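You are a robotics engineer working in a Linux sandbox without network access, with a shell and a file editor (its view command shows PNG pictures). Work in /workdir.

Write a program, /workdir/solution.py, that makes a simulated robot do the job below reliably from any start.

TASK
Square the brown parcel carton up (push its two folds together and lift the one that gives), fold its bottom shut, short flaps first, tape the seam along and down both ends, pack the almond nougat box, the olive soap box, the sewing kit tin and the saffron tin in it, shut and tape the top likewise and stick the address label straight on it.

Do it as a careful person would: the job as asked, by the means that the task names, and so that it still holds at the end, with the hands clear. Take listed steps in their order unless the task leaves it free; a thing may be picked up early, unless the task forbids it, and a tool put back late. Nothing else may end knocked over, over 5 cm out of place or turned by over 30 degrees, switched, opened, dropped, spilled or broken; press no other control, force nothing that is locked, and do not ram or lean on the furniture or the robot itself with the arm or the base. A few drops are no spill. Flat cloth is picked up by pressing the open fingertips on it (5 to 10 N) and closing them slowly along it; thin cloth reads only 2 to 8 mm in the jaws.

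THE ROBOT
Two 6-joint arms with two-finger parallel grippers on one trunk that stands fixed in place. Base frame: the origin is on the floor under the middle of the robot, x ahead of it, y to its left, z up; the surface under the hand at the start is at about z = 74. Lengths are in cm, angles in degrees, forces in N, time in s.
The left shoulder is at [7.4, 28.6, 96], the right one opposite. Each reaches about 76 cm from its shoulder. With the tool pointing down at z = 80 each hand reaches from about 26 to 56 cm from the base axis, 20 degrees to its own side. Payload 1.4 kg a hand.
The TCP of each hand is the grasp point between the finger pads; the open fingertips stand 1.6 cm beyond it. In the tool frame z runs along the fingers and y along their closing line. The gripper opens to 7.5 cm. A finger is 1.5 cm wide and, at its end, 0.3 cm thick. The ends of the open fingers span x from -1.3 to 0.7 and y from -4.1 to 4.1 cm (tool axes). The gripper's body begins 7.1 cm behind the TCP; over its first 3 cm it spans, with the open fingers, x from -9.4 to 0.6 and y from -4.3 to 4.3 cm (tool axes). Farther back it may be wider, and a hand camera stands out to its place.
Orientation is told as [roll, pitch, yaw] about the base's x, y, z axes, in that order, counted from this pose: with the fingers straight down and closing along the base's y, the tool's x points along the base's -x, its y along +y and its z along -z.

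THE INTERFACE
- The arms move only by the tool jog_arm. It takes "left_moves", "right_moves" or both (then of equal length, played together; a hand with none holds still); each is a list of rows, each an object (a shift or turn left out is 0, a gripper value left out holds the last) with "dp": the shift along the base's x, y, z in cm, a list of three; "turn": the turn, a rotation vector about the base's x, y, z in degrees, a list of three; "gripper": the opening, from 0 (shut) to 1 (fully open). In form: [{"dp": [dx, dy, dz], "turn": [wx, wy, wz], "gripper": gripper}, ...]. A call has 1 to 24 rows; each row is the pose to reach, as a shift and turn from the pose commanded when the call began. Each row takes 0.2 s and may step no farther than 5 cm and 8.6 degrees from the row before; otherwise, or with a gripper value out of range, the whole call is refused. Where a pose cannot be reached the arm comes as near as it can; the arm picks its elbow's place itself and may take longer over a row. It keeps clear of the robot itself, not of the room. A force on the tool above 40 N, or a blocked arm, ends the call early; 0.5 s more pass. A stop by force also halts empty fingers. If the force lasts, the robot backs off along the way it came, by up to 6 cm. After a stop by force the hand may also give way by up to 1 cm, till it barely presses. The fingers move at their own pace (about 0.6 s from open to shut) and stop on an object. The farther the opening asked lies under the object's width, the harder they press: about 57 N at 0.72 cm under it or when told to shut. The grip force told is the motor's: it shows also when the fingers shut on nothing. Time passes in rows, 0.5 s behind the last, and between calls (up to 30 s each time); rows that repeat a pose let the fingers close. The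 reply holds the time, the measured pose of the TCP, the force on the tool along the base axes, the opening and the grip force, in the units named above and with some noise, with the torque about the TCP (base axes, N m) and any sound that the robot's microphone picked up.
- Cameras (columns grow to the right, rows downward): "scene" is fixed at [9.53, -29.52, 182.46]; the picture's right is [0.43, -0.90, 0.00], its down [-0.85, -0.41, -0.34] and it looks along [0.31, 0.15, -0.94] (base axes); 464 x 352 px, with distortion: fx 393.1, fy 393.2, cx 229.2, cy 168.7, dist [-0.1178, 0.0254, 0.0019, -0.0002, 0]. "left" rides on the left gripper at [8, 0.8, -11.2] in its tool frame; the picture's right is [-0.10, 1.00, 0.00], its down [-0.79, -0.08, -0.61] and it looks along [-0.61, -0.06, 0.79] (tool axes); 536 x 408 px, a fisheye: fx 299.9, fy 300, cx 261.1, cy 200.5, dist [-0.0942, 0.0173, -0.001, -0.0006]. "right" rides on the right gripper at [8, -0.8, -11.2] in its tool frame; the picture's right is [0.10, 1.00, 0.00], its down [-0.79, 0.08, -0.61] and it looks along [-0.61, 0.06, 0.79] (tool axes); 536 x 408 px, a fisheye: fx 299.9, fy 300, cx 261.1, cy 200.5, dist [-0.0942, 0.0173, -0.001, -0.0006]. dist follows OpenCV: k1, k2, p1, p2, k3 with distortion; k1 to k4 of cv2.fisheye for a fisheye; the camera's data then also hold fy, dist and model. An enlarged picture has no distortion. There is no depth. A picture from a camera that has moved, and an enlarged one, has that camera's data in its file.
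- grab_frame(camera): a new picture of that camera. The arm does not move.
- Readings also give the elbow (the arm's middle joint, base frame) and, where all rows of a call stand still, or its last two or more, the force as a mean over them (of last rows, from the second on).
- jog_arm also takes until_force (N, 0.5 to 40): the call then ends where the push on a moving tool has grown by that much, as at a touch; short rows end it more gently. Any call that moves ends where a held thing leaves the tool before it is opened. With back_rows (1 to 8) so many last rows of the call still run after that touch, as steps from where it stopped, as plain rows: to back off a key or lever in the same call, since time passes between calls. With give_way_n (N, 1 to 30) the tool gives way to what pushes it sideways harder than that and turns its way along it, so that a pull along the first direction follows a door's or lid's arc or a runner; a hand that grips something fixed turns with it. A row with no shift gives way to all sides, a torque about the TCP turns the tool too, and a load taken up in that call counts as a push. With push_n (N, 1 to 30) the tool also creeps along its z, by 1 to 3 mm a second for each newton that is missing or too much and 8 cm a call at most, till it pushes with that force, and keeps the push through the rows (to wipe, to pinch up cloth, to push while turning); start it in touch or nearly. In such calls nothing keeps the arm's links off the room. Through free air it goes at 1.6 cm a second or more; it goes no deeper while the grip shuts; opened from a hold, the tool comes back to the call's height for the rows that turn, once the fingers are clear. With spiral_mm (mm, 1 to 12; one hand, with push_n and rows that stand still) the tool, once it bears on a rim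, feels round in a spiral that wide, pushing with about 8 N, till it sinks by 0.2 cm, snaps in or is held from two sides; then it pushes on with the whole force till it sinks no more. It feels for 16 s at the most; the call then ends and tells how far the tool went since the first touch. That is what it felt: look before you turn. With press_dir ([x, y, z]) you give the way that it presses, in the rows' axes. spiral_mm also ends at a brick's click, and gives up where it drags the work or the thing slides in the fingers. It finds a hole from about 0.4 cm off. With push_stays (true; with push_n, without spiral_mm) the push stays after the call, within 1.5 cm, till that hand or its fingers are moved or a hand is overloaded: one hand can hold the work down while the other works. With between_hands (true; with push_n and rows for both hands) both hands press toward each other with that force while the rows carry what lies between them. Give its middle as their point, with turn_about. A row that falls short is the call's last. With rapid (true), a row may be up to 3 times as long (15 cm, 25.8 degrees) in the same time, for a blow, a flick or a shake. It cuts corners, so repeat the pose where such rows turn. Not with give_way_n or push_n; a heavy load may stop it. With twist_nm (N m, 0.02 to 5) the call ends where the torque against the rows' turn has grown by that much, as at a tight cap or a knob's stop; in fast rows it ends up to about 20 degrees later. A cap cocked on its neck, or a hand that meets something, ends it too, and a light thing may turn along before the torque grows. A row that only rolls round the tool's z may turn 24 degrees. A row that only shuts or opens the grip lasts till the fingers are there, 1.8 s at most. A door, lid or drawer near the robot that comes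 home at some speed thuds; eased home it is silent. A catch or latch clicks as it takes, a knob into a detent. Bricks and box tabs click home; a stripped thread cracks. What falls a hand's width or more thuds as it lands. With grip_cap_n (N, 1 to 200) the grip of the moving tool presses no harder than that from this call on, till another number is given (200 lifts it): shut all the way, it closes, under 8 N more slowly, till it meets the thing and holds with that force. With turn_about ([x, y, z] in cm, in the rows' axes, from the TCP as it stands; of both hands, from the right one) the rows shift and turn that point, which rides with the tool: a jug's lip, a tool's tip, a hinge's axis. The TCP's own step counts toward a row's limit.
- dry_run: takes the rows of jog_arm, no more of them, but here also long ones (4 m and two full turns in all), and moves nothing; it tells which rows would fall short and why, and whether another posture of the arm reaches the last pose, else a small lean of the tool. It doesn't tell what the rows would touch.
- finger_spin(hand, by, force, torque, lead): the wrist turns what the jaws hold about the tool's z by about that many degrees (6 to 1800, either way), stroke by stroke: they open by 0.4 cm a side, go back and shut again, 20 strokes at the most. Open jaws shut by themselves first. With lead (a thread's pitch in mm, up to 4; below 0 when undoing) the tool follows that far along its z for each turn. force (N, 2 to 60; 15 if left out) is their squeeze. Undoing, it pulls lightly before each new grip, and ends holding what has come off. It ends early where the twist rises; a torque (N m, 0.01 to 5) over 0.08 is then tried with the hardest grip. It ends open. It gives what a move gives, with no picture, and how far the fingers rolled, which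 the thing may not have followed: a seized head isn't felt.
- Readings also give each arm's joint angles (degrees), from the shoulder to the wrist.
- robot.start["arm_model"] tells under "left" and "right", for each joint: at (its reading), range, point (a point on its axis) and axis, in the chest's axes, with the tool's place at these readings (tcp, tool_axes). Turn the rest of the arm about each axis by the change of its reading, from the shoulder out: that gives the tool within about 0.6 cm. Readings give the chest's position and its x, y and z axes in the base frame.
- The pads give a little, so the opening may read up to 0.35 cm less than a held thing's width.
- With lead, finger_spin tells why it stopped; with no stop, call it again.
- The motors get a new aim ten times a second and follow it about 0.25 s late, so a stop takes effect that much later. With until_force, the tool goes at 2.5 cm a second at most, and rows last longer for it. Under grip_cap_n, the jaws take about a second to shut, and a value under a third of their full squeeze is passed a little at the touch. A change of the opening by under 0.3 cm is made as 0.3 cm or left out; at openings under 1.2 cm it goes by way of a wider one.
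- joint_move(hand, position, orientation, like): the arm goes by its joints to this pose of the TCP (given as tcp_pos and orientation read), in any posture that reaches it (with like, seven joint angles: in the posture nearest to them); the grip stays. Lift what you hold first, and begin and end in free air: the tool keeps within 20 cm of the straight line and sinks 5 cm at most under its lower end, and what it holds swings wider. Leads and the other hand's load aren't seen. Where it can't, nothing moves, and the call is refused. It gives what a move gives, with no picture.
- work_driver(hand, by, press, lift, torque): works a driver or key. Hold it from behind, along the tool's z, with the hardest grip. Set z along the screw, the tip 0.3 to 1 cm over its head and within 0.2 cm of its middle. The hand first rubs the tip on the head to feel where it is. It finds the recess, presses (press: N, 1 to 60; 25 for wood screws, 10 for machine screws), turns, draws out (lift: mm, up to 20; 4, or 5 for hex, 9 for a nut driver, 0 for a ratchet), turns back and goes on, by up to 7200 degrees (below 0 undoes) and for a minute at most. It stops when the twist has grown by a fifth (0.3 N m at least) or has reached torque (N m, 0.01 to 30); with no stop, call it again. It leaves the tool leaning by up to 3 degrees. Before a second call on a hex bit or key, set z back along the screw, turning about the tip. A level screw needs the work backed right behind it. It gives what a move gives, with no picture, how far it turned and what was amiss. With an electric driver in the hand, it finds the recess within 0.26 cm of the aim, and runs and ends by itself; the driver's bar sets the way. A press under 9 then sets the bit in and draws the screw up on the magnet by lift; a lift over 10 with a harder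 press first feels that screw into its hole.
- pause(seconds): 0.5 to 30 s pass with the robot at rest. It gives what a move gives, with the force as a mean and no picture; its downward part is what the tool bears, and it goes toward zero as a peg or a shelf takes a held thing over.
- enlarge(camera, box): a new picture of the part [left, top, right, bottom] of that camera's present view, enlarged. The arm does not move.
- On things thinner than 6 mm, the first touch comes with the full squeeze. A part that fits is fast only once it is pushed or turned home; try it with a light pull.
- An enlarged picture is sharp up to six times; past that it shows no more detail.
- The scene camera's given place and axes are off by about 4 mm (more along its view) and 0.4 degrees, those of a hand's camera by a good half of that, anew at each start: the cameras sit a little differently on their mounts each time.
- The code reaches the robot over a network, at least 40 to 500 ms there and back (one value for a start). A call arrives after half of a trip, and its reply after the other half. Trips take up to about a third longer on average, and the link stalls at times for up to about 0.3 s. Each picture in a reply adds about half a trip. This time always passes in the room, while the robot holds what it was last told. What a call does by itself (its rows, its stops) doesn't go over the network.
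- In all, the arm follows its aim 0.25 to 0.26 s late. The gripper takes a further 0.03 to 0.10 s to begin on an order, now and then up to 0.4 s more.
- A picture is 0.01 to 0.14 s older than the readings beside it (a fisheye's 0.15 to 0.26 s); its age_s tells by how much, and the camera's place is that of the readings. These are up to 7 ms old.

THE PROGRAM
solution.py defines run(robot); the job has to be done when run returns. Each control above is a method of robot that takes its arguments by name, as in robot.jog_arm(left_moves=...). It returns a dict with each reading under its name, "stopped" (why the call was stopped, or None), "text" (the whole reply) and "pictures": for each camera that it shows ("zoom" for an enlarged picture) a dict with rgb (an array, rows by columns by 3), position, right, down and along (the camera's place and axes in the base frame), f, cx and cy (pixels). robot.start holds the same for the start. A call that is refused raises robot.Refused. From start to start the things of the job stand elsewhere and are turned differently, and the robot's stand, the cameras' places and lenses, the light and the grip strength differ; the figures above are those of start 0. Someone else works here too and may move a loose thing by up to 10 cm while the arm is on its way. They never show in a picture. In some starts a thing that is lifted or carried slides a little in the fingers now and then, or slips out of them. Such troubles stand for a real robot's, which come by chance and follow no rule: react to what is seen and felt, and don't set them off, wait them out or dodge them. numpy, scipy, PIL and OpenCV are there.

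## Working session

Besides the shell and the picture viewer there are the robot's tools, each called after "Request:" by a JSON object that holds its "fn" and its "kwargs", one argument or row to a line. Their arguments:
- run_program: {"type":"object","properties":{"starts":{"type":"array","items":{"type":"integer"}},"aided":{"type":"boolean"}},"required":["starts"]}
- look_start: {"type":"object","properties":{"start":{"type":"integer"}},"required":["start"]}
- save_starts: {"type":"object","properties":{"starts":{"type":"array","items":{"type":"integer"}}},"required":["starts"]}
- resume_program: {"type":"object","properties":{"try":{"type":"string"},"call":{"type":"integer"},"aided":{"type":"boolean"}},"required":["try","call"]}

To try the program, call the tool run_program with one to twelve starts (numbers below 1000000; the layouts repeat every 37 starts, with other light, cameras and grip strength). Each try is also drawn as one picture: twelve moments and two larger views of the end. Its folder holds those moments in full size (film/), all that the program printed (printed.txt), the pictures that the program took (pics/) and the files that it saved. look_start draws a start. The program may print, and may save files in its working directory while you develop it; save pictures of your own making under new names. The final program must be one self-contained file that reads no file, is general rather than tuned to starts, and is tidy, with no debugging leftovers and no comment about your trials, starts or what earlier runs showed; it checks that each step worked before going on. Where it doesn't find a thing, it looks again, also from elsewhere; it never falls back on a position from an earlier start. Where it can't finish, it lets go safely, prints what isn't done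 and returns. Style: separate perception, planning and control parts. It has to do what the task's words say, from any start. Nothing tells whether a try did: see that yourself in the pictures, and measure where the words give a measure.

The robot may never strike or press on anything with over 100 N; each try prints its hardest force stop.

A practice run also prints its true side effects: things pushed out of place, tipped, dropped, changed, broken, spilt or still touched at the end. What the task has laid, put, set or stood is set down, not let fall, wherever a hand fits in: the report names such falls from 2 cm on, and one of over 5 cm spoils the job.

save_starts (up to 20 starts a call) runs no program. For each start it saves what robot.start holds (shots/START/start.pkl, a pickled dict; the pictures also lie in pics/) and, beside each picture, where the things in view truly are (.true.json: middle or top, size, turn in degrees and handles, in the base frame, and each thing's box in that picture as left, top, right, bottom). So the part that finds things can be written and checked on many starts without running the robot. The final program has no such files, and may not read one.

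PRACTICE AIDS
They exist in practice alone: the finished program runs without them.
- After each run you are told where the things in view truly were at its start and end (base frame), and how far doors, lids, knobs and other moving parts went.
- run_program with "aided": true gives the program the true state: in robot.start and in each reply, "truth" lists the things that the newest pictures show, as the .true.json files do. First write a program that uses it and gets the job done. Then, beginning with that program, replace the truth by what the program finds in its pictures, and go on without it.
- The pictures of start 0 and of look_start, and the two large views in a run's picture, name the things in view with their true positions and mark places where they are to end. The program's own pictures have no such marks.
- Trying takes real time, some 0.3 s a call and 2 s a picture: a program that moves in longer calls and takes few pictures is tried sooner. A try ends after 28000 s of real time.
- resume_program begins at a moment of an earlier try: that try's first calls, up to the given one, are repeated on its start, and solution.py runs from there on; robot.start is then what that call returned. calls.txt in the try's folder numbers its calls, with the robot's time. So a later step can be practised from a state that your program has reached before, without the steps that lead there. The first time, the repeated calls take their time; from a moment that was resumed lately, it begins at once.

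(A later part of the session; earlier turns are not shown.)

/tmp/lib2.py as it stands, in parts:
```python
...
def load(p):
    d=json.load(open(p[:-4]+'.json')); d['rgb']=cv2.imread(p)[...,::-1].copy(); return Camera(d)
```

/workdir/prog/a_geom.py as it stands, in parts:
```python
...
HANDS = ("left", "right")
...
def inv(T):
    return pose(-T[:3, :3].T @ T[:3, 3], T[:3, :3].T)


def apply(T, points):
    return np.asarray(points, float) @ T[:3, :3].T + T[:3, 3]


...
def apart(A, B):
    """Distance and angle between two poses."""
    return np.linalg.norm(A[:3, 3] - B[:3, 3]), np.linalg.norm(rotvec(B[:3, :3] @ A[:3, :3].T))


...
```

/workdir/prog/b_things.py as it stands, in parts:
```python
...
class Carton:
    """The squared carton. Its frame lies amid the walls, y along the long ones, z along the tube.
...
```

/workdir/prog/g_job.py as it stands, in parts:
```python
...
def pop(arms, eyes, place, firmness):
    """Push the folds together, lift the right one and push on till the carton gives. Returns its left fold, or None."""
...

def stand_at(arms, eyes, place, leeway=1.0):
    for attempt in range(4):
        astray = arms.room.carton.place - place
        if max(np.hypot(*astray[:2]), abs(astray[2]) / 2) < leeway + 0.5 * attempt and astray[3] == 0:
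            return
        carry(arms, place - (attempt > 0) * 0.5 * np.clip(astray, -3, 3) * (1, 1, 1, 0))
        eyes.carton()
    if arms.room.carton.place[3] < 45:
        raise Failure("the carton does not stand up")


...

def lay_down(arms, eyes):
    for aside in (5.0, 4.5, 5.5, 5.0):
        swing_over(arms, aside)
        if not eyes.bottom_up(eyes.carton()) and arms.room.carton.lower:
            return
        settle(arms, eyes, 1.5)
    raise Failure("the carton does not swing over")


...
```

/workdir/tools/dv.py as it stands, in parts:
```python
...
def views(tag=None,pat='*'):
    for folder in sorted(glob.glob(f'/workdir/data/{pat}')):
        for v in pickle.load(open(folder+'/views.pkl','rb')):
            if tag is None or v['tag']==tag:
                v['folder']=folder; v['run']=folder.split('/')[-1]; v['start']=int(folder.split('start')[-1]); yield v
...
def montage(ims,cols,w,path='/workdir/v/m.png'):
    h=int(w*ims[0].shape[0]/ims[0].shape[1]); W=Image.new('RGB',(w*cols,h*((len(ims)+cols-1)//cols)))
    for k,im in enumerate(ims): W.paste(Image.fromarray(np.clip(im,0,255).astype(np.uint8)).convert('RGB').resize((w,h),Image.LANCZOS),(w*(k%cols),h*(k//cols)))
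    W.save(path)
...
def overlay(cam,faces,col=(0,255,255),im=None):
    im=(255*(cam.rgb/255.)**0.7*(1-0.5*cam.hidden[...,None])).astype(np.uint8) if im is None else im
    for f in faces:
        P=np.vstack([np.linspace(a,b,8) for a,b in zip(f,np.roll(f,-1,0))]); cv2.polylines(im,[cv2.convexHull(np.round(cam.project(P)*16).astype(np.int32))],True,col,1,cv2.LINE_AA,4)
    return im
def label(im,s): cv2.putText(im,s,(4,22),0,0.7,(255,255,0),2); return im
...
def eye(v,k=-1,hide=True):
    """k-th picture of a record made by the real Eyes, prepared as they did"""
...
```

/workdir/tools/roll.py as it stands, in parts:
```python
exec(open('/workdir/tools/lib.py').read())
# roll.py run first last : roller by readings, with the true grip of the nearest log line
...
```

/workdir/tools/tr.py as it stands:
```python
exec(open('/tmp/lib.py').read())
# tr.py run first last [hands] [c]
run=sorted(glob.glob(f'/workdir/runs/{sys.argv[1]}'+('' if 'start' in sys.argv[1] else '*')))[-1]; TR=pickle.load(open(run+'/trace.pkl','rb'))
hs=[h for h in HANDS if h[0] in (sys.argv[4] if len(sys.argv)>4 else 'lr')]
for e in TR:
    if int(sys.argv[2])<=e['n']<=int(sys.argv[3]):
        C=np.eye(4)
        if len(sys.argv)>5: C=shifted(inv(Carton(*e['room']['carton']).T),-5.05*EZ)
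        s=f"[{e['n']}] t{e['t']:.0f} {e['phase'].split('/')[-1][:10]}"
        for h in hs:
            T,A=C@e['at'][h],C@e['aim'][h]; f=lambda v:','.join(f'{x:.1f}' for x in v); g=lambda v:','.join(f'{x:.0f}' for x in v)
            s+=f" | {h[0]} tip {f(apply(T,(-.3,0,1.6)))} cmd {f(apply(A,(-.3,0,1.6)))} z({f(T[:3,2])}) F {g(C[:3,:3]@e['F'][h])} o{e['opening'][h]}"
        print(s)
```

```bash
cd /workdir; export OMP_NUM_THREADS=1; sed -n '/^== 4/,/^== 5/p;/^== 9/,$p' runs/153_start10/log.txt | cut -c1-230 | head -40; python3 tools/tr.py 153_start10 314 358 l c | cut -c1-120; sed -n '/^def twisting/,/^def holding/p' prog/d_strokes.py
```

```text
== 4 turn the carton over [222] t655
  [230] carton turn_over [44.2, 3.1, -21.6, 0.0] moved [0.4, 0.5, 2.6] err [-0.7, 0.5, 0.0] corner 90/90 tilt 0 dz -0.0 {'left': 0, 'far': 1} {}
  [230] bottom_up () False
  route lacks right schedule/route 2.9 3
  route lacks right schedule/route 1.1 4
  [241] carton turn_over [45.8, 1.0, -27.2, 0.0] moved [1.5, -2.1, -5.6] err [0.0, 0.0, 0.0] corner 90/90 tilt -1 dz 0 {} {}
  [254] carton turn_over [39.4, 6.2, -47.2, 90.0] moved [-1.1, 0.7, 0.3] err [-0.2, 0.8, 0.6] corner 90/90 tilt 90 dz -0.5 {'near': 1} {}
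  [261] carton settle [41.9, 4.0, -45.8, 90.0] moved [-0.1, 0.0, 0.1] err [-0.2, 0.7, 1.6] corner 90/90 tilt 90 dz -0.5 {'near': 1} {}
== 5 pack the almond nougat box [261] t788
== 9 fold the top shut [313] t918
  [316] carton fold_top [41.6, 4.4, -47.6, 90.0] moved [-0.3, 0.3, -1.8] err [-0.2, 0.7, 0.2] corner 90/90 tilt 90 dz -0.5 {'near': 1} {}
  [326] carton start_short_flaps [44.1, 5.7, -49.0, 90.0] moved [2.5, 1.3, -1.4] err [0.0, 0.4, 1.3] corner 90/90 tilt 90 dz -0.5 {'near': 1} {}
  [337] carton start_short_flaps [44.8, 6.7, -51.0, 90.0] moved [0.8, 1.0, -2.0] err [0.1, 0.5, 0.9] corner 90/90 tilt 90 dz -0.5 {'near': 1} {}
  [348] carton start_short_flaps [46.2, 8.1, -51.7, 90.0] moved [1.4, 1.3, -0.8] err [-0.2, 0.4, 0.6] corner 90/90 tilt 90 dz -0.5 {'near': 1} {}
  [358] carton start_short_flaps [47.1, 9.1, -54.0, 90.0] moved [0.9, 1.0, -2.2] err [0.1, 0.5, 0.8] corner 90/90 tilt 90 dz -0.5 {'near': 1} {}
FAILED 358 Failure('the right flap slips from the fingers') twist_in:2399 < start_short_flaps:2404 < fold_top:2435 < run:3087
[315] t926 travel | l tip -46.2,11.2,20.4 cmd -46.2,11.2,20.3 z(-0.1,0.5,-0.9) F 1,0,-0 o0.0
[318] t934 travel | l tip -2.2,-12.2,11.4 cmd -2.2,-12.2,11.4 z(0.1,-0.0,-1.0) F -0,0,-0 o4.45
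[319] t935 twist_in | l tip -1.6,-12.4,5.8 cmd -1.6,-12.2,5.4 z(0.1,-0.0,-1.0) F 5,0,2 o4.45
[320] t937 twist_in | l tip -1.6,-12.2,5.7 cmd -1.6,-12.2,5.4 z(0.1,-0.0,-1.0) F 2,0,3 o0.26
[321] t943 twist_in | l tip -1.9,-9.8,7.1 cmd -1.8,-8.5,3.4 z(0.1,-0.7,-0.7) F -4,-8,14 o1.9
[322] t945 twist_in | l tip -1.6,-9.2,5.7 cmd -1.6,-9.7,4.8 z(0.1,-0.4,-0.9) F 1,-2,5 o1.07
[323] t946 twist_in | l tip -1.6,-9.8,5.5 cmd -1.6,-9.7,4.8 z(0.1,-0.4,-0.9) F -2,-2,1 o2.47
[324] t948 twist_in | l tip -2.3,-7.1,10.2 cmd -2.2,-7.0,10.2 z(0.1,-0.5,-0.9) F -3,-1,-1 o2.47
[325] t953 travel | l tip -45.9,9.6,20.3 cmd -46.1,9.8,20.3 z(-0.1,0.5,-0.9) F -1,0,3 o2.47
[328] t962 travel | l tip -2.2,-12.2,10.6 cmd -2.2,-12.2,10.4 z(0.1,-0.0,-1.0) F -2,-1,-1 o4.47
[329] t964 twist_in | l tip -1.6,-12.3,4.8 cmd -1.6,-12.2,4.4 z(0.1,-0.0,-1.0) F -1,0,2 o4.47
[330] t966 twist_in | l tip -1.7,-12.1,4.6 cmd -1.6,-12.2,4.4 z(0.1,0.0,-1.0) F -0,-0,1 o0.26
[331] t971 twist_in | l tip -1.9,-10.2,7.2 cmd -1.8,-9.2,2.7 z(0.1,-0.7,-0.7) F -4,-8,16 o2.18
[332] t973 twist_in | l tip -1.9,-10.7,5.9 cmd -1.6,-10.2,3.9 z(0.1,-0.4,-0.9) F -2,-5,8 o1.22
[333] t975 twist_in | l tip -1.9,-11.1,5.0 cmd -1.6,-10.2,3.9 z(0.1,-0.5,-0.9) F -1,-1,2 o2.52
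[334] t976 twist_in | l tip -2.3,-7.8,9.3 cmd -2.2,-7.4,9.3 z(0.1,-0.5,-0.9) F -3,-2,-1 o2.52
[336] t983 travel | l tip -46.8,5.7,20.3 cmd -46.9,5.9,20.3 z(-0.1,0.5,-0.9) F 1,2,3 o2.52
[339] t992 travel | l tip -2.3,-12.3,10.6 cmd -2.2,-12.2,10.4 z(0.1,-0.0,-1.0) F -4,-0,0 o4.5
[340] t994 twist_in | l tip -1.7,-12.4,4.7 cmd -1.6,-12.2,4.4 z(0.1,-0.0,-1.0) F 1,-0,2 o4.5
[341] t996 twist_in | l tip -1.6,-12.3,4.7 cmd -1.6,-12.2,4.4 z(0.1,-0.0,-1.0) F 2,-1,2 o0.26
[342] t1001 twist_in | l tip -1.9,-10.4,7.2 cmd -1.8,-9.2,2.7 z(0.1,-0.7,-0.7) F -4,-8,15 o2.16
[343] t1003 twist_in | l tip -1.8,-9.8,5.2 cmd -1.6,-10.2,3.9 z(0.1,-0.4,-0.9) F 2,-3,8 o1.17
[344] t1005 twist_in | l tip -1.8,-10.3,4.1 cmd -1.6,-10.2,3.9 z(0.1,-0.4,-0.9) F 0,-0,2 o2.47
[345] t1006 twist_in | l tip -2.1,-7.8,9.4 cmd -2.2,-7.4,9.3 z(0.1,-0.5,-0.9) F -3,-1,-1 o2.47
[347] t1013 travel | l tip -46.7,3.0,20.3 cmd -46.8,3.1,20.3 z(-0.1,0.5,-0.9) F -1,0,2 o2.47
[350] t1022 travel | l tip -2.6,-12.4,10.0 cmd -2.6,-12.2,9.9 z(0.2,-0.0,-1.0) F 3,1,0 o4.47
[351] t1024 twist_in | l tip -1.4,-12.3,4.4 cmd -1.5,-12.2,4.0 z(0.2,-0.0,-1.0) F -0,1,0 o4.47
[352] t1026 twist_in | l tip -1.5,-12.1,4.4 cmd -1.5,-12.2,4.0 z(0.2,0.0,-1.0) F -2,-0,1 o0.26
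[353] t1032 twist_in | l tip -1.7,-10.0,7.2 cmd -1.7,-9.6,2.4 z(0.2,-0.6,-0.7) F -4,-7,18 o2.18
[354] t1034 twist_in | l tip -1.5,-10.7,5.8 cmd -1.5,-10.4,3.5 z(0.2,-0.4,-0.9) F 2,-4,11 o1.22
[355] t1035 twist_in | l tip -1.5,-11.3,4.6 cmd -1.5,-10.4,3.5 z(0.2,-0.5,-0.9) F 1,-1,2 o2.52
[356] t1036 twist_in | l tip -2.6,-8.2,8.8 cmd -2.6,-7.7,8.8 z(0.2,-0.5,-0.9) F -2,-1,-0 o2.52
[357] t1042 travel | l tip -46.4,0.3,20.3 cmd -46.6,0.5,20.3 z(-0.1,0.5,-0.9) F -0,0,1 o2.52
def twisting(carton, hand, side, grip, angle, torque=0.0, off=0.0):
    """Command to pinch a flap and turn it in. The grip is (slant, along, lever, flip)."""
    slant, along, lever, flip = grip
    frame = carton.flap_frame(side, angle)
    out, on, up = frame[:3, :3].T
    T = pose(apply(frame, (0, along, lever)), tool_axes(sind(slant) * on - cosd(slant) * up, flip * out)) @ pose((0, 0, -off))
    return exerting(hand, T, [(torque * out, frame[:3, 3]), (-torque * out, frame[:3, 3] + up), (-torque / 20 * EZ, frame[:3, 3])])


def plan_twisting(room, hand, side, last, balls):
    """The grip on a flap that keeps the hand clear of the room and of the other arm."""
    stations = [(angle, off, around(room, room.carton.folded(**{side: angle}), (), balls))
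                for angle, off in ((0, 5), (0, 0), (30, 0), (last, 0), (0.6 * last, 5))]
    width = LONG + SHORT - SIDES[side][1]
    options = [(abs(slant) / 200 + abs(share) / 3 + abs(6.5 - lever) / 3, (slant, share * width, lever, flip))
               for slant in (*range(-90, -39, 10), *range(-35, 36, 5), *range(40, 91, 10))
               for share in (0, -0.12, 0.12, -0.24, 0.24, -0.35, 0.35) for lever in (7, 6, 5) for flip in (1, -1)
               if FLAP - lever + 1.6 * cosd(slant) > 3]
    return best_of(Body(hand, 3.6), options, lambda grip: [
        (twisting(room.carton, hand, side, grip, angle, off=off), obstacles) for angle, off, obstacles in stations], 1.7)[0]


def holding(carton, force=0.0):
```

```bash
cd /workdir; export OMP_NUM_THREADS=1; cat > /tmp/g8.py <<'E'
exec(open('/workdir/tools/lib.py').read())
for run in sorted(glob.glob('/workdir/runs/14[89]_*')+glob.glob('/workdir/runs/153_*')):
    TR=pickle.load(open(run+'/trace.pkl','rb')); s=[]
    for i,e in enumerate(TR[2:-1],2):
        if 'twist_in' in e['phase'] and 'twist_in' in TR[i-1]['phase'] and 'twist_in' in TR[i-2]['phase'] and 'twist_in' not in TR[i-3]['phase']:
            h=max(HANDS,key=lambda h:apart(e['aim'][h],TR[i-1]['aim'][h])[1]); c=Carton(*e['room']['carton']); p=apply(inv(c.T)@TR[i-1]['at'][h],(0,0,0)); z=(inv(c.T)@TR[i-1]['at'][h])[:3,2]
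            s.append(f"{h[0]}{e['opening'][h]:.2f}/{math.degrees(math.acos(-z[2])):.0f}")
    print(run.split('/')[-1].replace('start',''),' '.join(s))
print(TR[0].keys())
E
python3 /tmp/g8.py; python3 tools/tr.py 153_start10 86 112 l c | cut -c1-120 | grep twist
```

```text
148_13 l0.27/15 l0.26/20 l0.00/30 l0.00/30
148_16 l0.27/20 l0.27/25 l0.00/30 l0.00/30 l0.27/5 l0.27/10 l0.00/12 l0.00/11
148_20 l0.28/20 l0.25/25 l0.00/30 l0.00/30
148_23 l0.26/20 l0.26/25 l0.00/30 l0.00/30 l0.26/10 l0.26/15 l0.00/12 l0.00/11
148_26 l0.26/20 l0.26/26 l0.00/30 l0.00/30 l0.26/10 l0.26/15 l0.00/12 l0.00/11 l0.00/11 l0.00/11
148_27 l0.26/21 l0.26/30 l0.00/30 l0.00/30 l0.26/10 l0.26/15 l0.00/12 l0.00/12
148_32 l0.28/20 l0.25/20 l0.00/30 l0.00/30 l0.28/5 l0.25/10 l0.00/12 l0.00/12 l0.00/12 l0.00/12
148_33 l0.26/20 l0.26/30 l0.00/30 l0.00/30 l0.26/10 l0.26/15 l0.00/12 l0.00/11
148_34 l0.28/20 l0.24/20 l0.00/30 l0.00/30 l0.28/6 l0.24/5 l0.00/33 l0.00/33
148_41 l0.26/21 l0.26/25 l0.00/30 l0.00/30 l0.26/5 l0.26/11 l0.00/33 l0.00/34
148_6 l0.28/25 l0.25/30 l0.00/30 l0.00/30 l0.28/11 l0.25/21 l0.00/13 l0.00/13
148_68 l0.27/25 l0.24/36 l0.00/30 l0.00/30 l0.27/15 l0.24/25 l0.00/13 l0.00/13 l0.00/14 l0.00/14 l0.00/13
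149_14 l0.25/15 l0.25/20 l0.00/30 l0.00/30 l0.25/5 l0.25/5 l0.00/11 l0.00/10
149_17 l0.26/20 l0.26/30 r0.29/7 r0.29/70 l0.26/15 l0.26/20 l0.00/6 l0.00/4
149_18 l0.28/20 l0.26/20 l0.00/30 l0.00/30 l0.28/5 l0.26/4 l0.00/10 l0.00/10
149_19 l0.26/20 l0.26/25 l0.00/30 l0.00/30 l0.26/5 l0.26/10 l0.00/11 l0.00/11
149_2 l0.27/20 l0.25/25 l0.00/30 l0.00/30 l0.27/10 l0.27/15 l0.00/11 l0.00/10
149_20 l0.25/20 l0.25/30 l0.00/30 l0.00/30 l0.28/5 l0.25/5 l0.00/11 l0.00/11
149_21 l0.27/20 l0.27/20 l0.00/30 l0.00/30 l0.27/5 l0.27/9 l0.00/11 l0.00/11
149_28 l0.28/20 l0.25/30 l0.00/30 l0.00/30
149_3 l0.27/20 l0.26/31 l0.00/30 l0.00/30
149_5 l0.26/20 l0.24/25 l0.00/30 l0.00/30 l0.26/5 l0.26/10 l0.00/11 l0.00/11
149_68 l0.27/25 l0.27/35 l0.00/30 l0.00/30 l0.27/16 l0.27/26 l0.00/3 l0.00/4
149_7 l0.27/20 l0.27/20 l0.00/30 l0.00/30
153_0 l0.27/20 l0.26/25 l0.00/30 l0.00/30 l0.27/10 l0.26/15 l0.00/10 l0.00/11
153_10 l0.26/15 l0.26/18 l0.00/29 l0.00/29 l0.26/6 l0.26/6 l0.26/6 l0.26/11
153_13 l0.27/15 l0.26/20 l0.00/30 l0.00/30 l0.27/6 l0.26/5 l0.00/11 l0.00/11
153_20 l0.28/21 l0.25/20 l0.00/30 l0.00/30
153_24 l0.28/20 l0.24/20 l0.00/30 l0.00/30 l0.28/5 l0.24/5 l0.00/11 l0.00/11
153_25 l0.26/20 l0.26/25 l0.00/30 l0.00/30 l0.26/11 l0.26/16 l0.00/12 l0.00/12
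153_28 l0.28/20 l0.25/30 l0.00/30 l0.00/30
153_3 l0.27/20 l0.26/30 l0.00/30 l0.00/30
153_30 l0.27/20 l0.25/25 l0.00/30 l0.00/30 l0.27/10 l0.27/15 l0.00/10 l0.00/12
153_41 l0.26/20 l0.26/25 l0.00/30 l0.00/30 l0.26/5 l0.26/10 l0.00/11 l0.00/11
153_7 l0.27/20 l0.27/20 l0.00/30 l0.00/30 l0.27/5 l0.27/10 l0.00/11 l0.00/10
153_71 l0.27/15 l0.27/20 l0.00/30 l0.00/30 l0.27/5 l0.27/5 l0.00/11 l0.00/11
dict_keys(['n', 'phase', 't', 'aim', 'at', 'F', 'opening', 'heard', 'room', 'held', 'weight'])
[93] t250 twist_in | l tip -1.5,-12.2,5.5 cmd -1.4,-12.2,5.5 z(0.3,-0.0,-1.0) F 1,-1,2 o4.5
[94] t252 twist_in | l tip -1.5,-12.1,5.5 cmd -1.4,-12.2,5.5 z(0.3,0.0,-1.0) F -0,-0,1 o0.26
[95] t257 twist_in | l tip -1.5,-8.2,4.0 cmd -1.6,-8.4,3.4 z(0.3,-0.7,-0.7) F -1,-2,0 o0.26
[96] t259 twist_in | l tip -1.4,-9.7,5.0 cmd -1.4,-9.7,4.9 z(0.3,-0.4,-0.9) F 3,0,2 o0.26
[97] t261 twist_in | l tip -1.4,-9.7,5.0 cmd -1.4,-9.7,4.9 z(0.3,-0.4,-0.9) F 2,0,1 o2.47
[98] t262 twist_in | l tip -3.0,-7.1,10.3 cmd -2.9,-7.0,10.1 z(0.3,-0.4,-0.9) F -3,-1,-2 o2.47
[104] t279 twist_in | l tip -1.8,11.7,4.8 cmd -1.3,12.2,5.6 z(0.3,-0.0,-1.0) F 3,2,3 o4.47
[105] t281 twist_in | l tip -1.8,11.7,4.9 cmd -1.3,12.2,5.6 z(0.3,-0.0,-0.9) F -2,0,0 o0.26
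[106] t286 twist_in | l tip -1.7,7.9,3.3 cmd -1.8,8.3,3.3 z(0.3,0.7,-0.7) F 1,1,1 o0.26
[107] t288 twist_in | l tip -1.8,9.1,4.7 cmd -1.3,9.6,5.0 z(0.3,0.4,-0.9) F 4,1,1 o0.26
[108] t290 twist_in | l tip -1.8,9.0,4.7 cmd -1.3,9.6,5.0 z(0.3,0.4,-0.9) F -1,-1,0 o2.44
[109] t291 twist_in | l tip -3.8,6.5,9.2 cmd -3.3,7.1,10.0 z(0.3,0.4,-0.9) F -4,-0,-3 o2.44
```

```bash
cd /workdir; export OMP_NUM_THREADS=1; cat > /tmp/g9.py <<'E'
exec(open('/workdir/tools/dv.py').read())
ims=[]
for v in views('carton','153_start10'):
    if v['n']>=222:
        c=eye(v,-1); ims.append(label(overlay(c,[]),str(v['pics'][-1])))
        t=[x for k,x in v['truth'].items() if 'carton' in k]
        print(v['n'],[(k[-22:],x.get('opened',x.get('angle'))) for k,x in v['truth'].items() if 'flap' in k][:8])
print(t[0] if t else v['truth'].keys())
montage(ims[:9],3,600)
E
python3 /tmp/g9.py | cut -c1-900; sed -n '/^def true_carton/,/^def true_gun/p' dev/log.py
```

```text
230 [('left top flap', None), ('front top flap', None)]
241 []
254 [('back top flap', None)]
261 [('back top flap', None)]
316 [('back top flap', None)]
326 [('back top flap', None)]
337 [('back top flap', None)]
348 [('back top flap', None)]
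358 [('back top flap', None)]
{'name': 'brown parcel carton', 'centre': [52.6, 1.9, 79.2], 'size': [24.0, 10.1, 0.4], 'yaw': -145.0, 'tilt': 90, 'foot_top_z': [74.2, 84.3]}
def true_carton(T, old):
    """(place, corner, upper angles, lower angles) from the truth."""
    walls = [t for k, t in T.items() if k.endswith('wall')]
    F = [(k, vec(*t['pivot']), vec(*t['axis']), t['now']) for k, t in T.items() if k.endswith('flap')]
    if not F: return old.place, 90, {}, {}, -1, 0
    if walls: ax = vec(*walls[0]['axis'])
    else: ax = old.T[:3, 2]
    tilt = math.degrees(math.asin(min(1, abs(ax[2]))))
    model = Carton((*old.place[:3], 90 if tilt > 45 else 0), old.upper, old.lower)
    for it in range(3):
        pairs = []
        for k, p, a, now in F:
            short = k.split()[0] in ('left', 'right')
            c = [(np.linalg.norm(model.flap_frame(s, 0, e)[:3, 3] - p), s, e) for s in (('left', 'right') if short else ('near', 'far')) for e in (1, -1)]
            _, s, e = min(c); pairs.append((s, e, p, a, now))
        if tilt > 45: dy = np.mean([wrap(yaw_of(a) - yaw_of(model.flap_frame(s, 0, e)[:3, 1]), 180) for s, e, p, a, now in pairs])
        else: dy = wrap(yaw_of(ax) - model.yaw, 180)
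        model = model.moved(model.place + (0, 0, dy, 0))
        d = np.mean([p - model.flap_frame(s, 0, e)[:3, 3] for s, e, p, a, now in pairs], axis=0)
        model = model.moved(model.place + (d[0], d[1], 0, 0))
    w = (T.get('left wall') or T.get('right wall') or {}).get('now', 90)
    if tilt < 45 and 'inside' in T and not old.lower:
        c = T['inside']; p = np.r_[c['top'][:2], 0] + 4.5 * heading(model.yaw) - 8.6 * cosd(w) * heading(model.yaw + 90)
        if np.linalg.norm(p[:2] - model.place[:2]) < 3: model = model.moved((*p[:2], model.yaw, 0))
    return model.place, w, {s: round(now) for s, e, p, a, now in pairs if e == 1}, {s: round(now) for s, e, p, a, now in pairs if e == -1}, round(tilt), round(d[2], 1)
def true_gun(T, Y):
```

View /workdir/v/m.png

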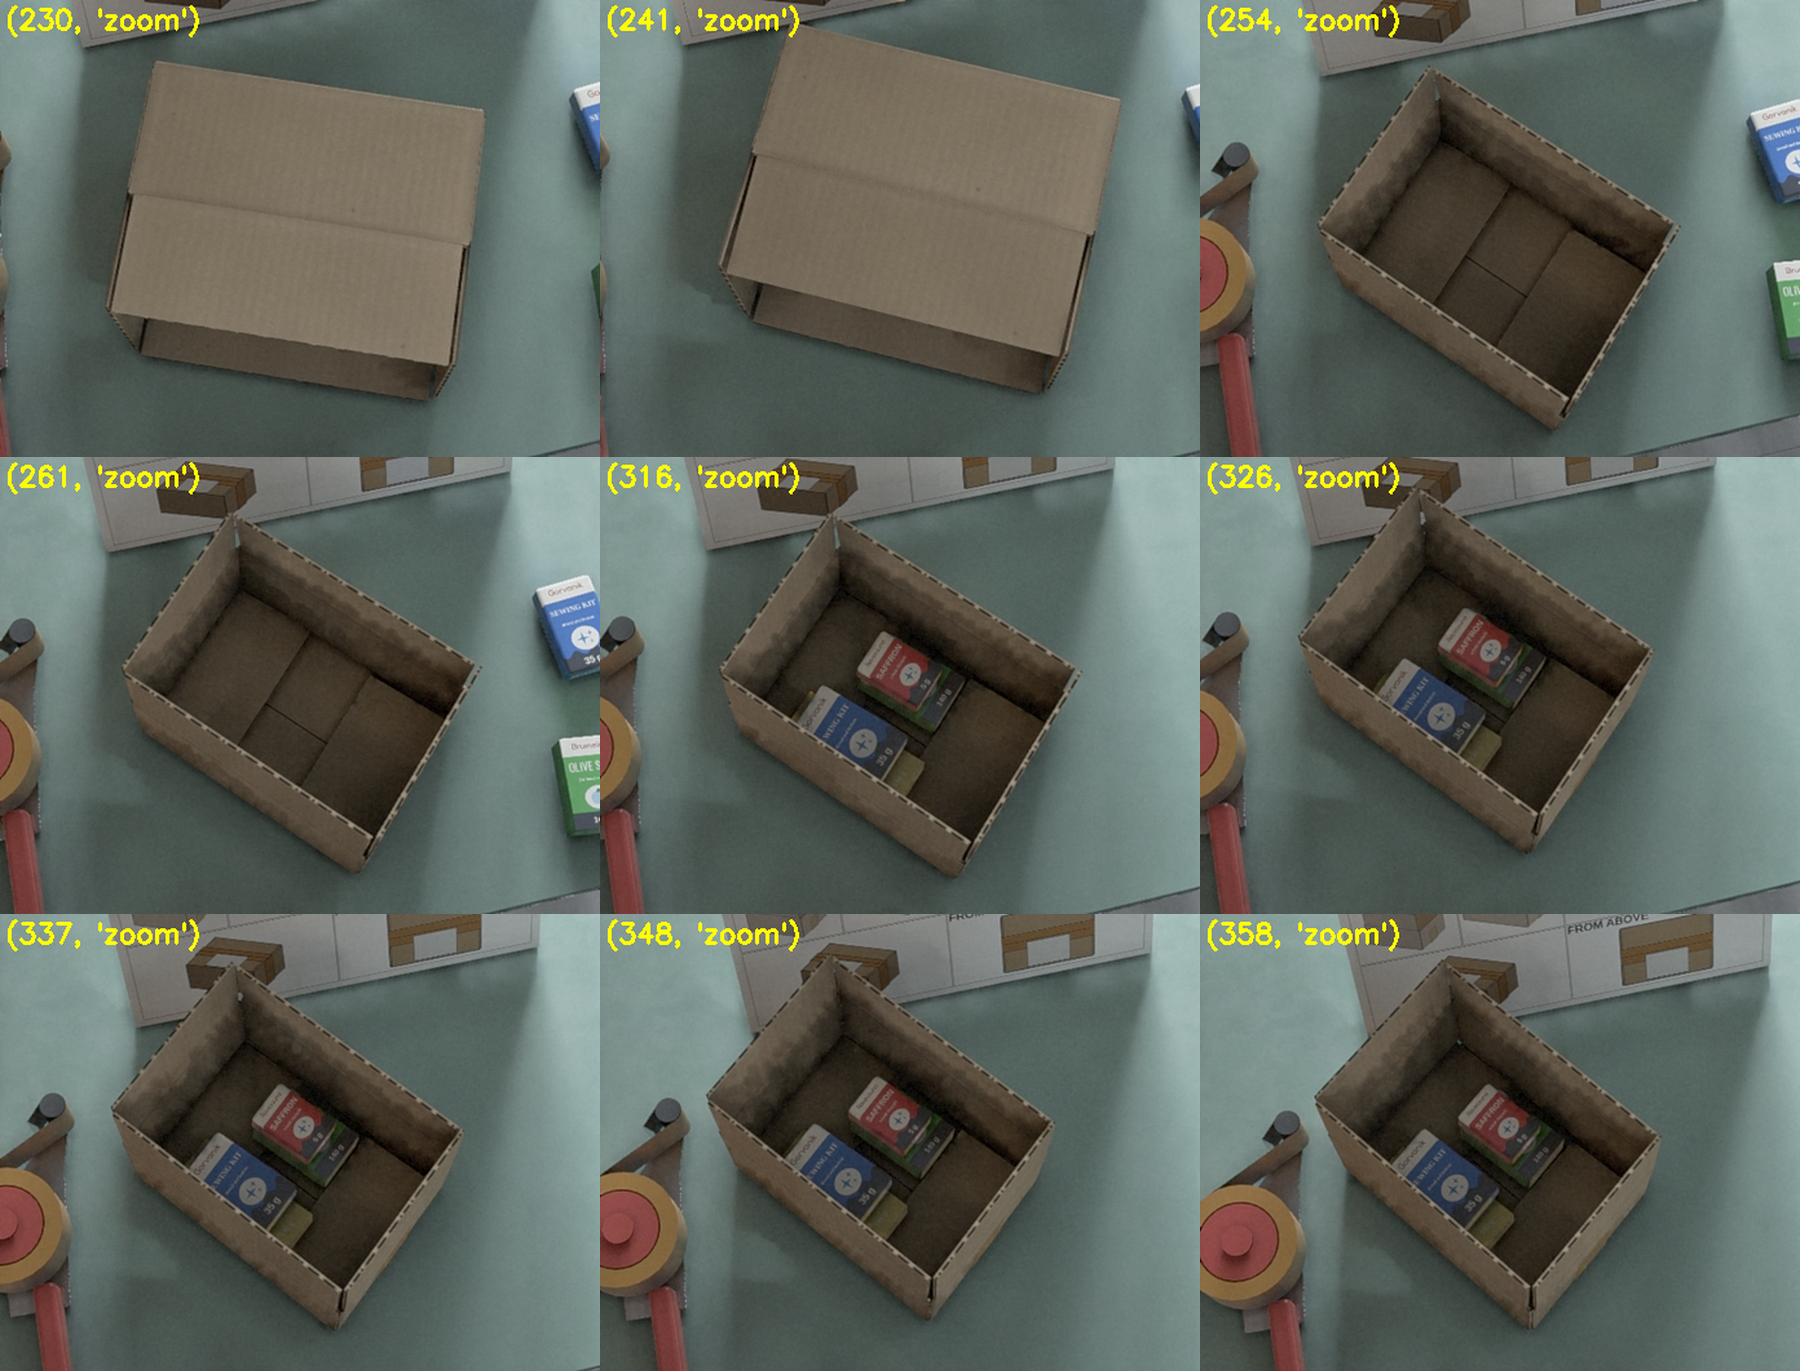

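```bash
cd /workdir; export OMP_NUM_THREADS=1; cat > /tmp/g10.py <<'E'
exec(open('/workdir/tools/dv.py').read())
for folder in sorted(glob.glob('/workdir/data/14[2-9]_*')+glob.glob('/workdir/data/153_*')):
    name=folder.split('/')[-1]; seen={}
    try: VV=list(views(None,name))
    except Exception as e: continue
    stage=None;out={}
    for v in VV:
        ph=v.get('phase','')
        key='A' if 'stand_at' in ph and v['n']<140 else 'T' if 'taped' in ph and v['n']<300 else 'L' if 'lay_down' in ph else 'P' if ('pack' in ph or 'fold_top' in ph and 'short' not in ph) and 'P2' not in out else None
        if 'start_short' in ph and v['n']>260: out['P2']={}
        if key:
            for k,t in v['truth'].items():
                if k.endswith('flap') and ('top' in k)==(key!='A') and k.split()[0] in('front','back'): out.setdefault(key,{})[k[0]]=t['now']
    out.pop('P2',0); print(name.replace('start',''),out)
for v in views(None,'153_start10'):
    f={k[:9]:t['now'] for k,t in v['truth'].items() if k.endswith('top flap')}
    if f: print(v['n'],v['phase'][-25:],f)
E
python3 /tmp/g10.py | cut -c1-150 | tail -75
```

```text
145_59 {'A': {'f': 1.0, 'b': 1.0}, 'T': {'f': 1.0}, 'L': {'f': 1.0, 'b': 1.0}, 'P': {'b': 1.0, 'f': 0.3}}
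147_31 {'A': {'f': 0.9}, 'T': {'f': 0.4}, 'L': {'f': 0.4}, 'P': {'b': 1.1, 'f': 0.2}}
147_4 {'A': {'f': 0.7}, 'T': {'f': 0.9}, 'L': {'f': 0.9}, 'P': {'b': 1.3, 'f': 0.0}}
147_9 {'A': {'f': 0.8}, 'T': {'f': 1.3}, 'L': {'f': 1.3}, 'P': {'b': 1.0, 'f': 0.8}}
148_13 {'A': {'f': 0.7}, 'T': {'f': 0.8}, 'L': {'f': 1.2, 'b': 0.8}}
148_16 {'A': {'f': 0.9}, 'T': {'f': 1.2}, 'L': {'f': 1.2, 'b': 0.8}, 'P': {'b': -0.2, 'f': 1.0}}
148_20 {'A': {'f': 0.8, 'b': 0.9}}
148_23 {'A': {'f': 0.9}, 'T': {'f': 0.8}, 'L': {'f': 0.8, 'b': 1.0}, 'P': {'b': 1.0, 'f': 0.8}}
148_26 {'A': {'f': 1.0}, 'T': {'f': 0.7}, 'L': {'f': 0.7}, 'P': {'b': 0.6, 'f': 0.7}}
148_27 {'A': {'f': 1.0}, 'T': {'f': 1.1}, 'L': {'f': 1.1, 'b': 1.2}, 'P': {'b': 1.2, 'f': 0.8}}
148_32 {'A': {'f': 0.9}, 'T': {'f': 1.1}, 'L': {'f': 1.1, 'b': 0.7}, 'P': {'b': 0.7, 'f': 0.1}}
148_33 {'A': {'f': 0.9, 'b': 0.5}, 'T': {'f': 0.6}, 'L': {'f': 0.6, 'b': 1.2}, 'P': {'b': 0.2, 'f': 0.5}}
148_34 {'A': {'f': 0.1}, 'T': {'f': 1.1}, 'L': {'f': 1.6}, 'P': {'b': 0.6, 'f': 1.0}}
148_41 {'A': {'f': 1.0}, 'T': {'f': 0.9}, 'L': {'f': 0.9}, 'P': {'b': 1.1, 'f': 0.4}}
148_6 {'A': {'f': 0.9}, 'T': {'f': 1.0}, 'L': {'f': 0.9, 'b': 0.7}, 'P': {'b': 0.7, 'f': 0.9}}
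148_68 {'A': {'f': 0.8}, 'T': {'f': 0.3}, 'L': {'f': 0.3}, 'P': {'b': 0.7, 'f': -0.5}}
149_14 {'A': {'f': 1.0}, 'T': {'f': 0.1}, 'L': {'f': 0.1}, 'P': {'b': 1.1, 'f': -0.2}}
149_17 {'A': {'f': 0.4}, 'T': {'f': 0.7}, 'L': {'f': 0.7}, 'P': {'b': 1.2, 'f': 0.3}}
149_18 {'A': {'f': 1.0}, 'T': {'f': 1.3}, 'L': {'f': 1.4}, 'P': {'b': 0.8, 'f': 0.9}}
149_19 {'A': {'f': 0.9}, 'T': {'f': 0.6}, 'L': {'f': 0.6, 'b': 0.5}, 'P': {'b': 0.5, 'f': 0.9}}
149_2 {'P': {'f': 0.9, 'b': 0.7}}
149_20 {'A': {'f': 0.5, 'b': 0.9}, 'T': {'f': 1.6}, 'L': {'f': 1.4, 'b': 1.0}, 'P': {'b': 0.4, 'f': 0.8}}
149_21 {'A': {'f': 1.0}, 'T': {'f': 1.0}, 'L': {'f': 1.0, 'b': 0.6}, 'P': {'b': -1.1, 'f': 0.8}}
149_28 {'A': {'f': 0.6, 'b': -0.0}, 'T': {'f': 0.3}}
149_3 {'A': {'f': 1.0, 'b': 0.5}, 'T': {'f': 0.2}}
149_5 {'A': {'f': 1.0, 'b': 0.7}, 'T': {'f': 0.3}, 'L': {'f': 0.3, 'b': 1.0}, 'P': {'b': 1.0, 'f': 0.7}}
149_68 {'A': {'f': 1.0}, 'T': {'f': 0.2}, 'L': {'f': 0.2}, 'P': {'b': 1.1, 'f': -0.0}}
149_7 {'A': {'f': 0.9, 'b': 0.4}, 'T': {'f': 0.6}, 'L': {'f': 1.5, 'b': 0.5}}
153_0 {'A': {'f': 1.0}, 'T': {'f': 0.8}, 'L': {'f': 0.8, 'b': 1.2}, 'P': {'b': 1.2, 'f': 0.7}}
153_10 {'A': {'f': 1.0}, 'L': {'f': 1.1}, 'P': {'f': 5.2, 'b': 0.8}}
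153_13 {'A': {'f': 0.8}, 'T': {'f': 0.8}, 'L': {'f': 0.8, 'b': 1.0}, 'P': {'b': 0.3, 'f': -0.0}}
153_20 {'A': {'f': 0.9, 'b': 0.1}}
153_24 {'A': {'f': 1.0}, 'T': {'f': 0.6}, 'L': {'f': 0.6, 'b': 1.2}, 'P': {'b': 1.1, 'f': 0.4}}
153_25 {'A': {'f': 0.0}, 'T': {'f': 0.8}, 'L': {'f': 0.8, 'b': 0.4}, 'P': {'f': 0.7, 'b': 0.4}}
153_28 {'A': {'f': 1.0, 'b': -0.0}, 'T': {'f': 0.6}, 'L': {'f': 0.6, 'b': 0.7}, 'P': {'b': 0.7, 'f': 0.5}}
153_3 {'A': {'f': 1.0, 'b': 0.8}}
153_30 {'A': {'f': 1.0, 'b': 0.6}, 'T': {'f': 0.8}, 'L': {'f': 0.8, 'b': 0.9}, 'P': {'b': 0.9, 'f': 0.4}}
153_41 {'A': {'f': 1.0}, 'T': {'f': 0.9}, 'L': {'f': 0.9}, 'P': {'b': 1.2, 'f': 0.9}}
153_7 {'A': {'f': 0.9, 'b': -0.1}, 'T': {'f': 1.2}, 'L': {'f': 1.2, 'b': 1.0}, 'P': {'b': 1.0, 'f': 0.4}}
153_71 {'A': {'f': 0.9}, 'T': {'f': 0.7}, 'L': {'f': 0.7, 'b': 0.9}, 'P': {'b': 0.8, 'f': 1.2}}
1 survey {'back top ': 0.0}
62 square_up/pop {'left top ': 0.0}
159 pick/hover {'front top': 0.8, 'left top ': -0.0}
161 swing_gun/pick {'front top': 0.8, 'left top ': -0.0}
167 tape_seam/take_gun {'left top ': -0.0}
168 tape_seam/take_gun {'left top ': -0.0}
175 begin/sight {'front top': 0.9, 'back top ': 0.8}
177 begin/first_wall {'front top': 0.9, 'back top ': 0.8}
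178 first_wall/sight {'front top': 0.9, 'back top ': 0.8}
188 use_gun/sight {'back top ': 0.3}
190 use_gun/sight {'back top ': 0.3}
192 use_gun/sight {'back top ': 0.3}
207 use_gun/return_gun {'left top ': -0.0}
219 tape_seam/use_gun {'right top': -0.0, 'left top ': -0.0}
230 turn_over/lay_down {'left top ': -0.0, 'front top': 1.1}
230 turn_over/lay_down {'left top ': -0.0, 'front top': 1.1}
254 turn_over/stand_at {'back top ': 0.8}
261 settle/slide {'back top ': 0.8}
263 pick/hover {'right top': 0.4, 'front top': 5.2}
265 pack/pick {'right top': 0.4, 'front top': 5.2}
273 pack {'back top ': 0.8, 'left top ': -0.5, 'front top': 5.2, 'right top': 0.4}
276 pick/hover {'right top': 0.4, 'front top': 5.2, 'back top ': 0.8}
278 pack/pick {'right top': 0.4, 'front top': 5.2}
286 pack {'front top': 5.2, 'left top ': -0.5, 'back top ': 0.8, 'right top': 0.4}
290 pick/hover {'front top': 5.2, 'right top': 0.4}
292 pack/pick {'front top': 5.2, 'right top': 0.4}
301 pack {'back top ': 0.8, 'left top ': -0.5, 'front top': 5.2, 'right top': 0.4}
304 pick/hover {'front top': 5.2}
306 pack/pick {'front top': 5.2}
313 pack {'front top': 5.2, 'back top ': 0.8, 'left top ': -0.5, 'right top': 0.4}
316 fold_top {'back top ': 0.8}
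326 tart_short_flaps/twist_in {'back top ': 0.8}
337 tart_short_flaps/twist_in {'back top ': 0.8}
348 tart_short_flaps/twist_in {'back top ': 0.8}
358 tart_short_flaps/twist_in {'back top ': 0.8}
```

```bash
cd /workdir; export OMP_NUM_THREADS=1; python3 tools/tr.py 153_start10 231 254 r | cut -c1-125; python3 tools/tr.py 153_start24 222 234 r | cut -c1-125; sed -n '/^def glide/,/^def end_hold/p' prog/d_strokes.py
```

```text
[232] t698 travel | r tip 29.7,10.2,93.3 cmd 29.4,9.9,91.2 z(1.0,-0.0,-0.2) F -1,2,3 o5.98
[233] t699 true_up | r tip 29.4,10.3,92.1 cmd 29.4,9.9,91.2 z(1.0,-0.0,-0.2) F 2,-4,7 o5.93
[234] t701 carry | r tip 35.1,7.7,91.1 cmd 35.4,7.5,91.2 z(1.0,-0.0,-0.2) F -0,0,4 o5.95
[235] t706 carry | r tip 35.2,7.6,90.2 cmd 35.4,7.5,91.2 z(1.0,-0.0,-0.2) F -1,0,2 o0.0
[236] t708 carry | r tip 35.1,7.7,90.7 cmd 35.4,7.5,91.2 z(1.0,-0.0,-0.2) F -0,0,4 o5.93
[237] t710 carry | r tip 29.3,9.8,89.4 cmd 29.4,9.9,91.2 z(1.0,-0.0,-0.2) F 1,-3,0 o5.95
[239] t721 travel | r tip 18.7,-51.1,103.1 cmd 18.6,-50.9,104.8 z(0.3,-0.4,-0.9) F 0,1,1 o5.95
[240] t722 true_up | r tip 18.4,-50.7,104.4 cmd 18.6,-50.9,104.8 z(0.3,-0.4,-0.9) F -0,1,-2 o5.95
[243] t734 travel | r tip 31.4,9.3,91.4 cmd 31.6,9.2,91.2 z(1.0,-0.1,-0.2) F 0,1,1 o5.95
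[244] t736 carry | r tip 37.2,6.3,90.8 cmd 37.4,6.2,91.2 z(1.0,-0.1,-0.2) F -0,2,-1 o5.95
[245] t741 carry | r tip 37.2,6.2,90.7 cmd 37.4,6.2,91.2 z(1.0,-0.1,-0.2) F 1,-2,-1 o1.22
[246] t744 carry | r tip 40.5,5.7,97.8 cmd 40.9,5.5,98.5 z(0.9,-0.2,-0.5) F -2,-3,-2 o0.34
[247] t746 carry | r tip 40.5,5.7,97.8 cmd 40.9,5.5,98.5 z(0.9,-0.2,-0.5) F -0,-2,-1 o0.29
[248] t751 carry | r tip 46.8,-0.2,90.2 cmd 47.0,-0.0,90.9 z(0.2,0.2,-0.9) F 1,2,-0 o0.29
[249] t752 carry | r tip 46.8,-0.2,89.9 cmd 47.0,-0.3,89.3 z(0.3,0.2,-0.9) F 0,1,2 o0.29
[250] t754 carry | r tip 46.8,-0.2,89.5 cmd 47.0,-0.3,89.3 z(0.3,0.2,-0.9) F -1,-1,-0 o3.48
[251] t755 carry | r tip 46.7,-0.3,95.5 cmd 47.0,-0.3,95.6 z(0.3,0.2,-0.9) F -4,-3,-2 o3.48
[253] t762 travel | r tip 18.5,-50.7,104.6 cmd 18.6,-50.9,104.8 z(0.3,-0.4,-0.9) F 1,-0,2 o3.48
[224] t645 travel | r tip 30.5,12.6,91.5 cmd 30.6,12.6,91.3 z(1.0,0.1,-0.2) F -1,-0,2 o6.05
[225] t647 carry | r tip 36.4,10.0,91.0 cmd 36.6,10.1,91.3 z(1.0,0.1,-0.2) F 2,2,-0 o6.05
[226] t653 carry | r tip 36.5,10.1,91.4 cmd 36.6,10.1,91.3 z(1.0,0.1,-0.2) F -0,1,0 o0.91
[227] t656 carry | r tip 40.1,8.4,97.5 cmd 40.3,8.4,98.7 z(0.9,0.0,-0.4) F 0,-1,-2 o0.32
[228] t657 carry | r tip 40.1,8.4,97.6 cmd 40.3,8.4,98.7 z(0.9,0.0,-0.4) F 1,1,-1 o0.28
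[229] t662 carry | r tip 46.8,-0.5,91.0 cmd 47.0,-0.1,91.2 z(0.4,0.3,-0.9) F 1,0,0 o0.28
[230] t663 carry | r tip 46.7,-0.7,89.8 cmd 46.8,-0.5,89.5 z(0.4,0.3,-0.9) F 1,-0,1 o0.28
[231] t665 carry | r tip 46.6,-0.7,89.8 cmd 46.8,-0.5,89.5 z(0.4,0.3,-0.9) F 0,-0,0 o3.46
[232] t666 carry | r tip 46.9,-0.6,95.6 cmd 46.8,-0.5,95.8 z(0.4,0.3,-0.9) F -6,-4,-3 o3.46
[233] t672 travel | r tip 18.7,-50.9,104.9 cmd 18.6,-50.9,104.8 z(0.3,-0.4,-0.9) F 2,-0,2 o3.46
def glide(carton, place, count):
    """The carton on its way to another place, always just on the table."""
    return [carton.moved(between) for between in np.linspace(carton.place, place, count)]


def flap_hold(carton, slant, along, flip, tip=0.0, off=0.0):
    """TCP pose at the far upper flap; the hand may slant along the flap and tip outward from it."""
    R = rot(EY, tip) @ tool_axes(-cosd(slant) * EZ - sind(slant) * EY, flip * EX)
    return carton.flap_frame("far", 0) @ pose((0, along, FLAP - 2.3 - max(tip, 0) / 30 + off), R)


def plan_carry(room, cartons, balls):
    """The right hand's poses at the far flap before, at and after these placings of the carton, clear of these balls."""
    obstacles = [around(room, carton, balls=balls) for carton in cartons]
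    tilts = [carton.place[3] for carton in cartons]

    def poses(grip, first, last):
        tips = [max(first + tilts[0] - tilt, 0) + last * max(tilt / 30 - 2, 0) for tilt in tilts]
        return ([flap_hold(cartons[0], *grip, tips[0], 6.5)] + [flap_hold(c, *grip, tip) for c, tip in zip(cartons, tips)]
                + [flap_hold(cartons[-1], *grip, last, 6.0)])

    options = [(abs(slant) / 150 + abs(along) / 12 + first / 150 - last / 40, ((slant, along, flip), first, last))
               for slant in range(-60, 61, 10) for along in (0, 3, -3) for flip in (1, -1)
               for first in ((12, 24, 36) if tilts[0] < 45 else (0,)) for last in (0, -12)]
    choice, _ = best_of(Body("right", 6.0), options,
                        lambda choice: list(zip(poses(*choice), [obstacles[0], *obstacles, obstacles[-1]])), 1.4)
    return poses(*choice)


def end_hold(hand, R, middle, yaw, force, out=0.0):
```

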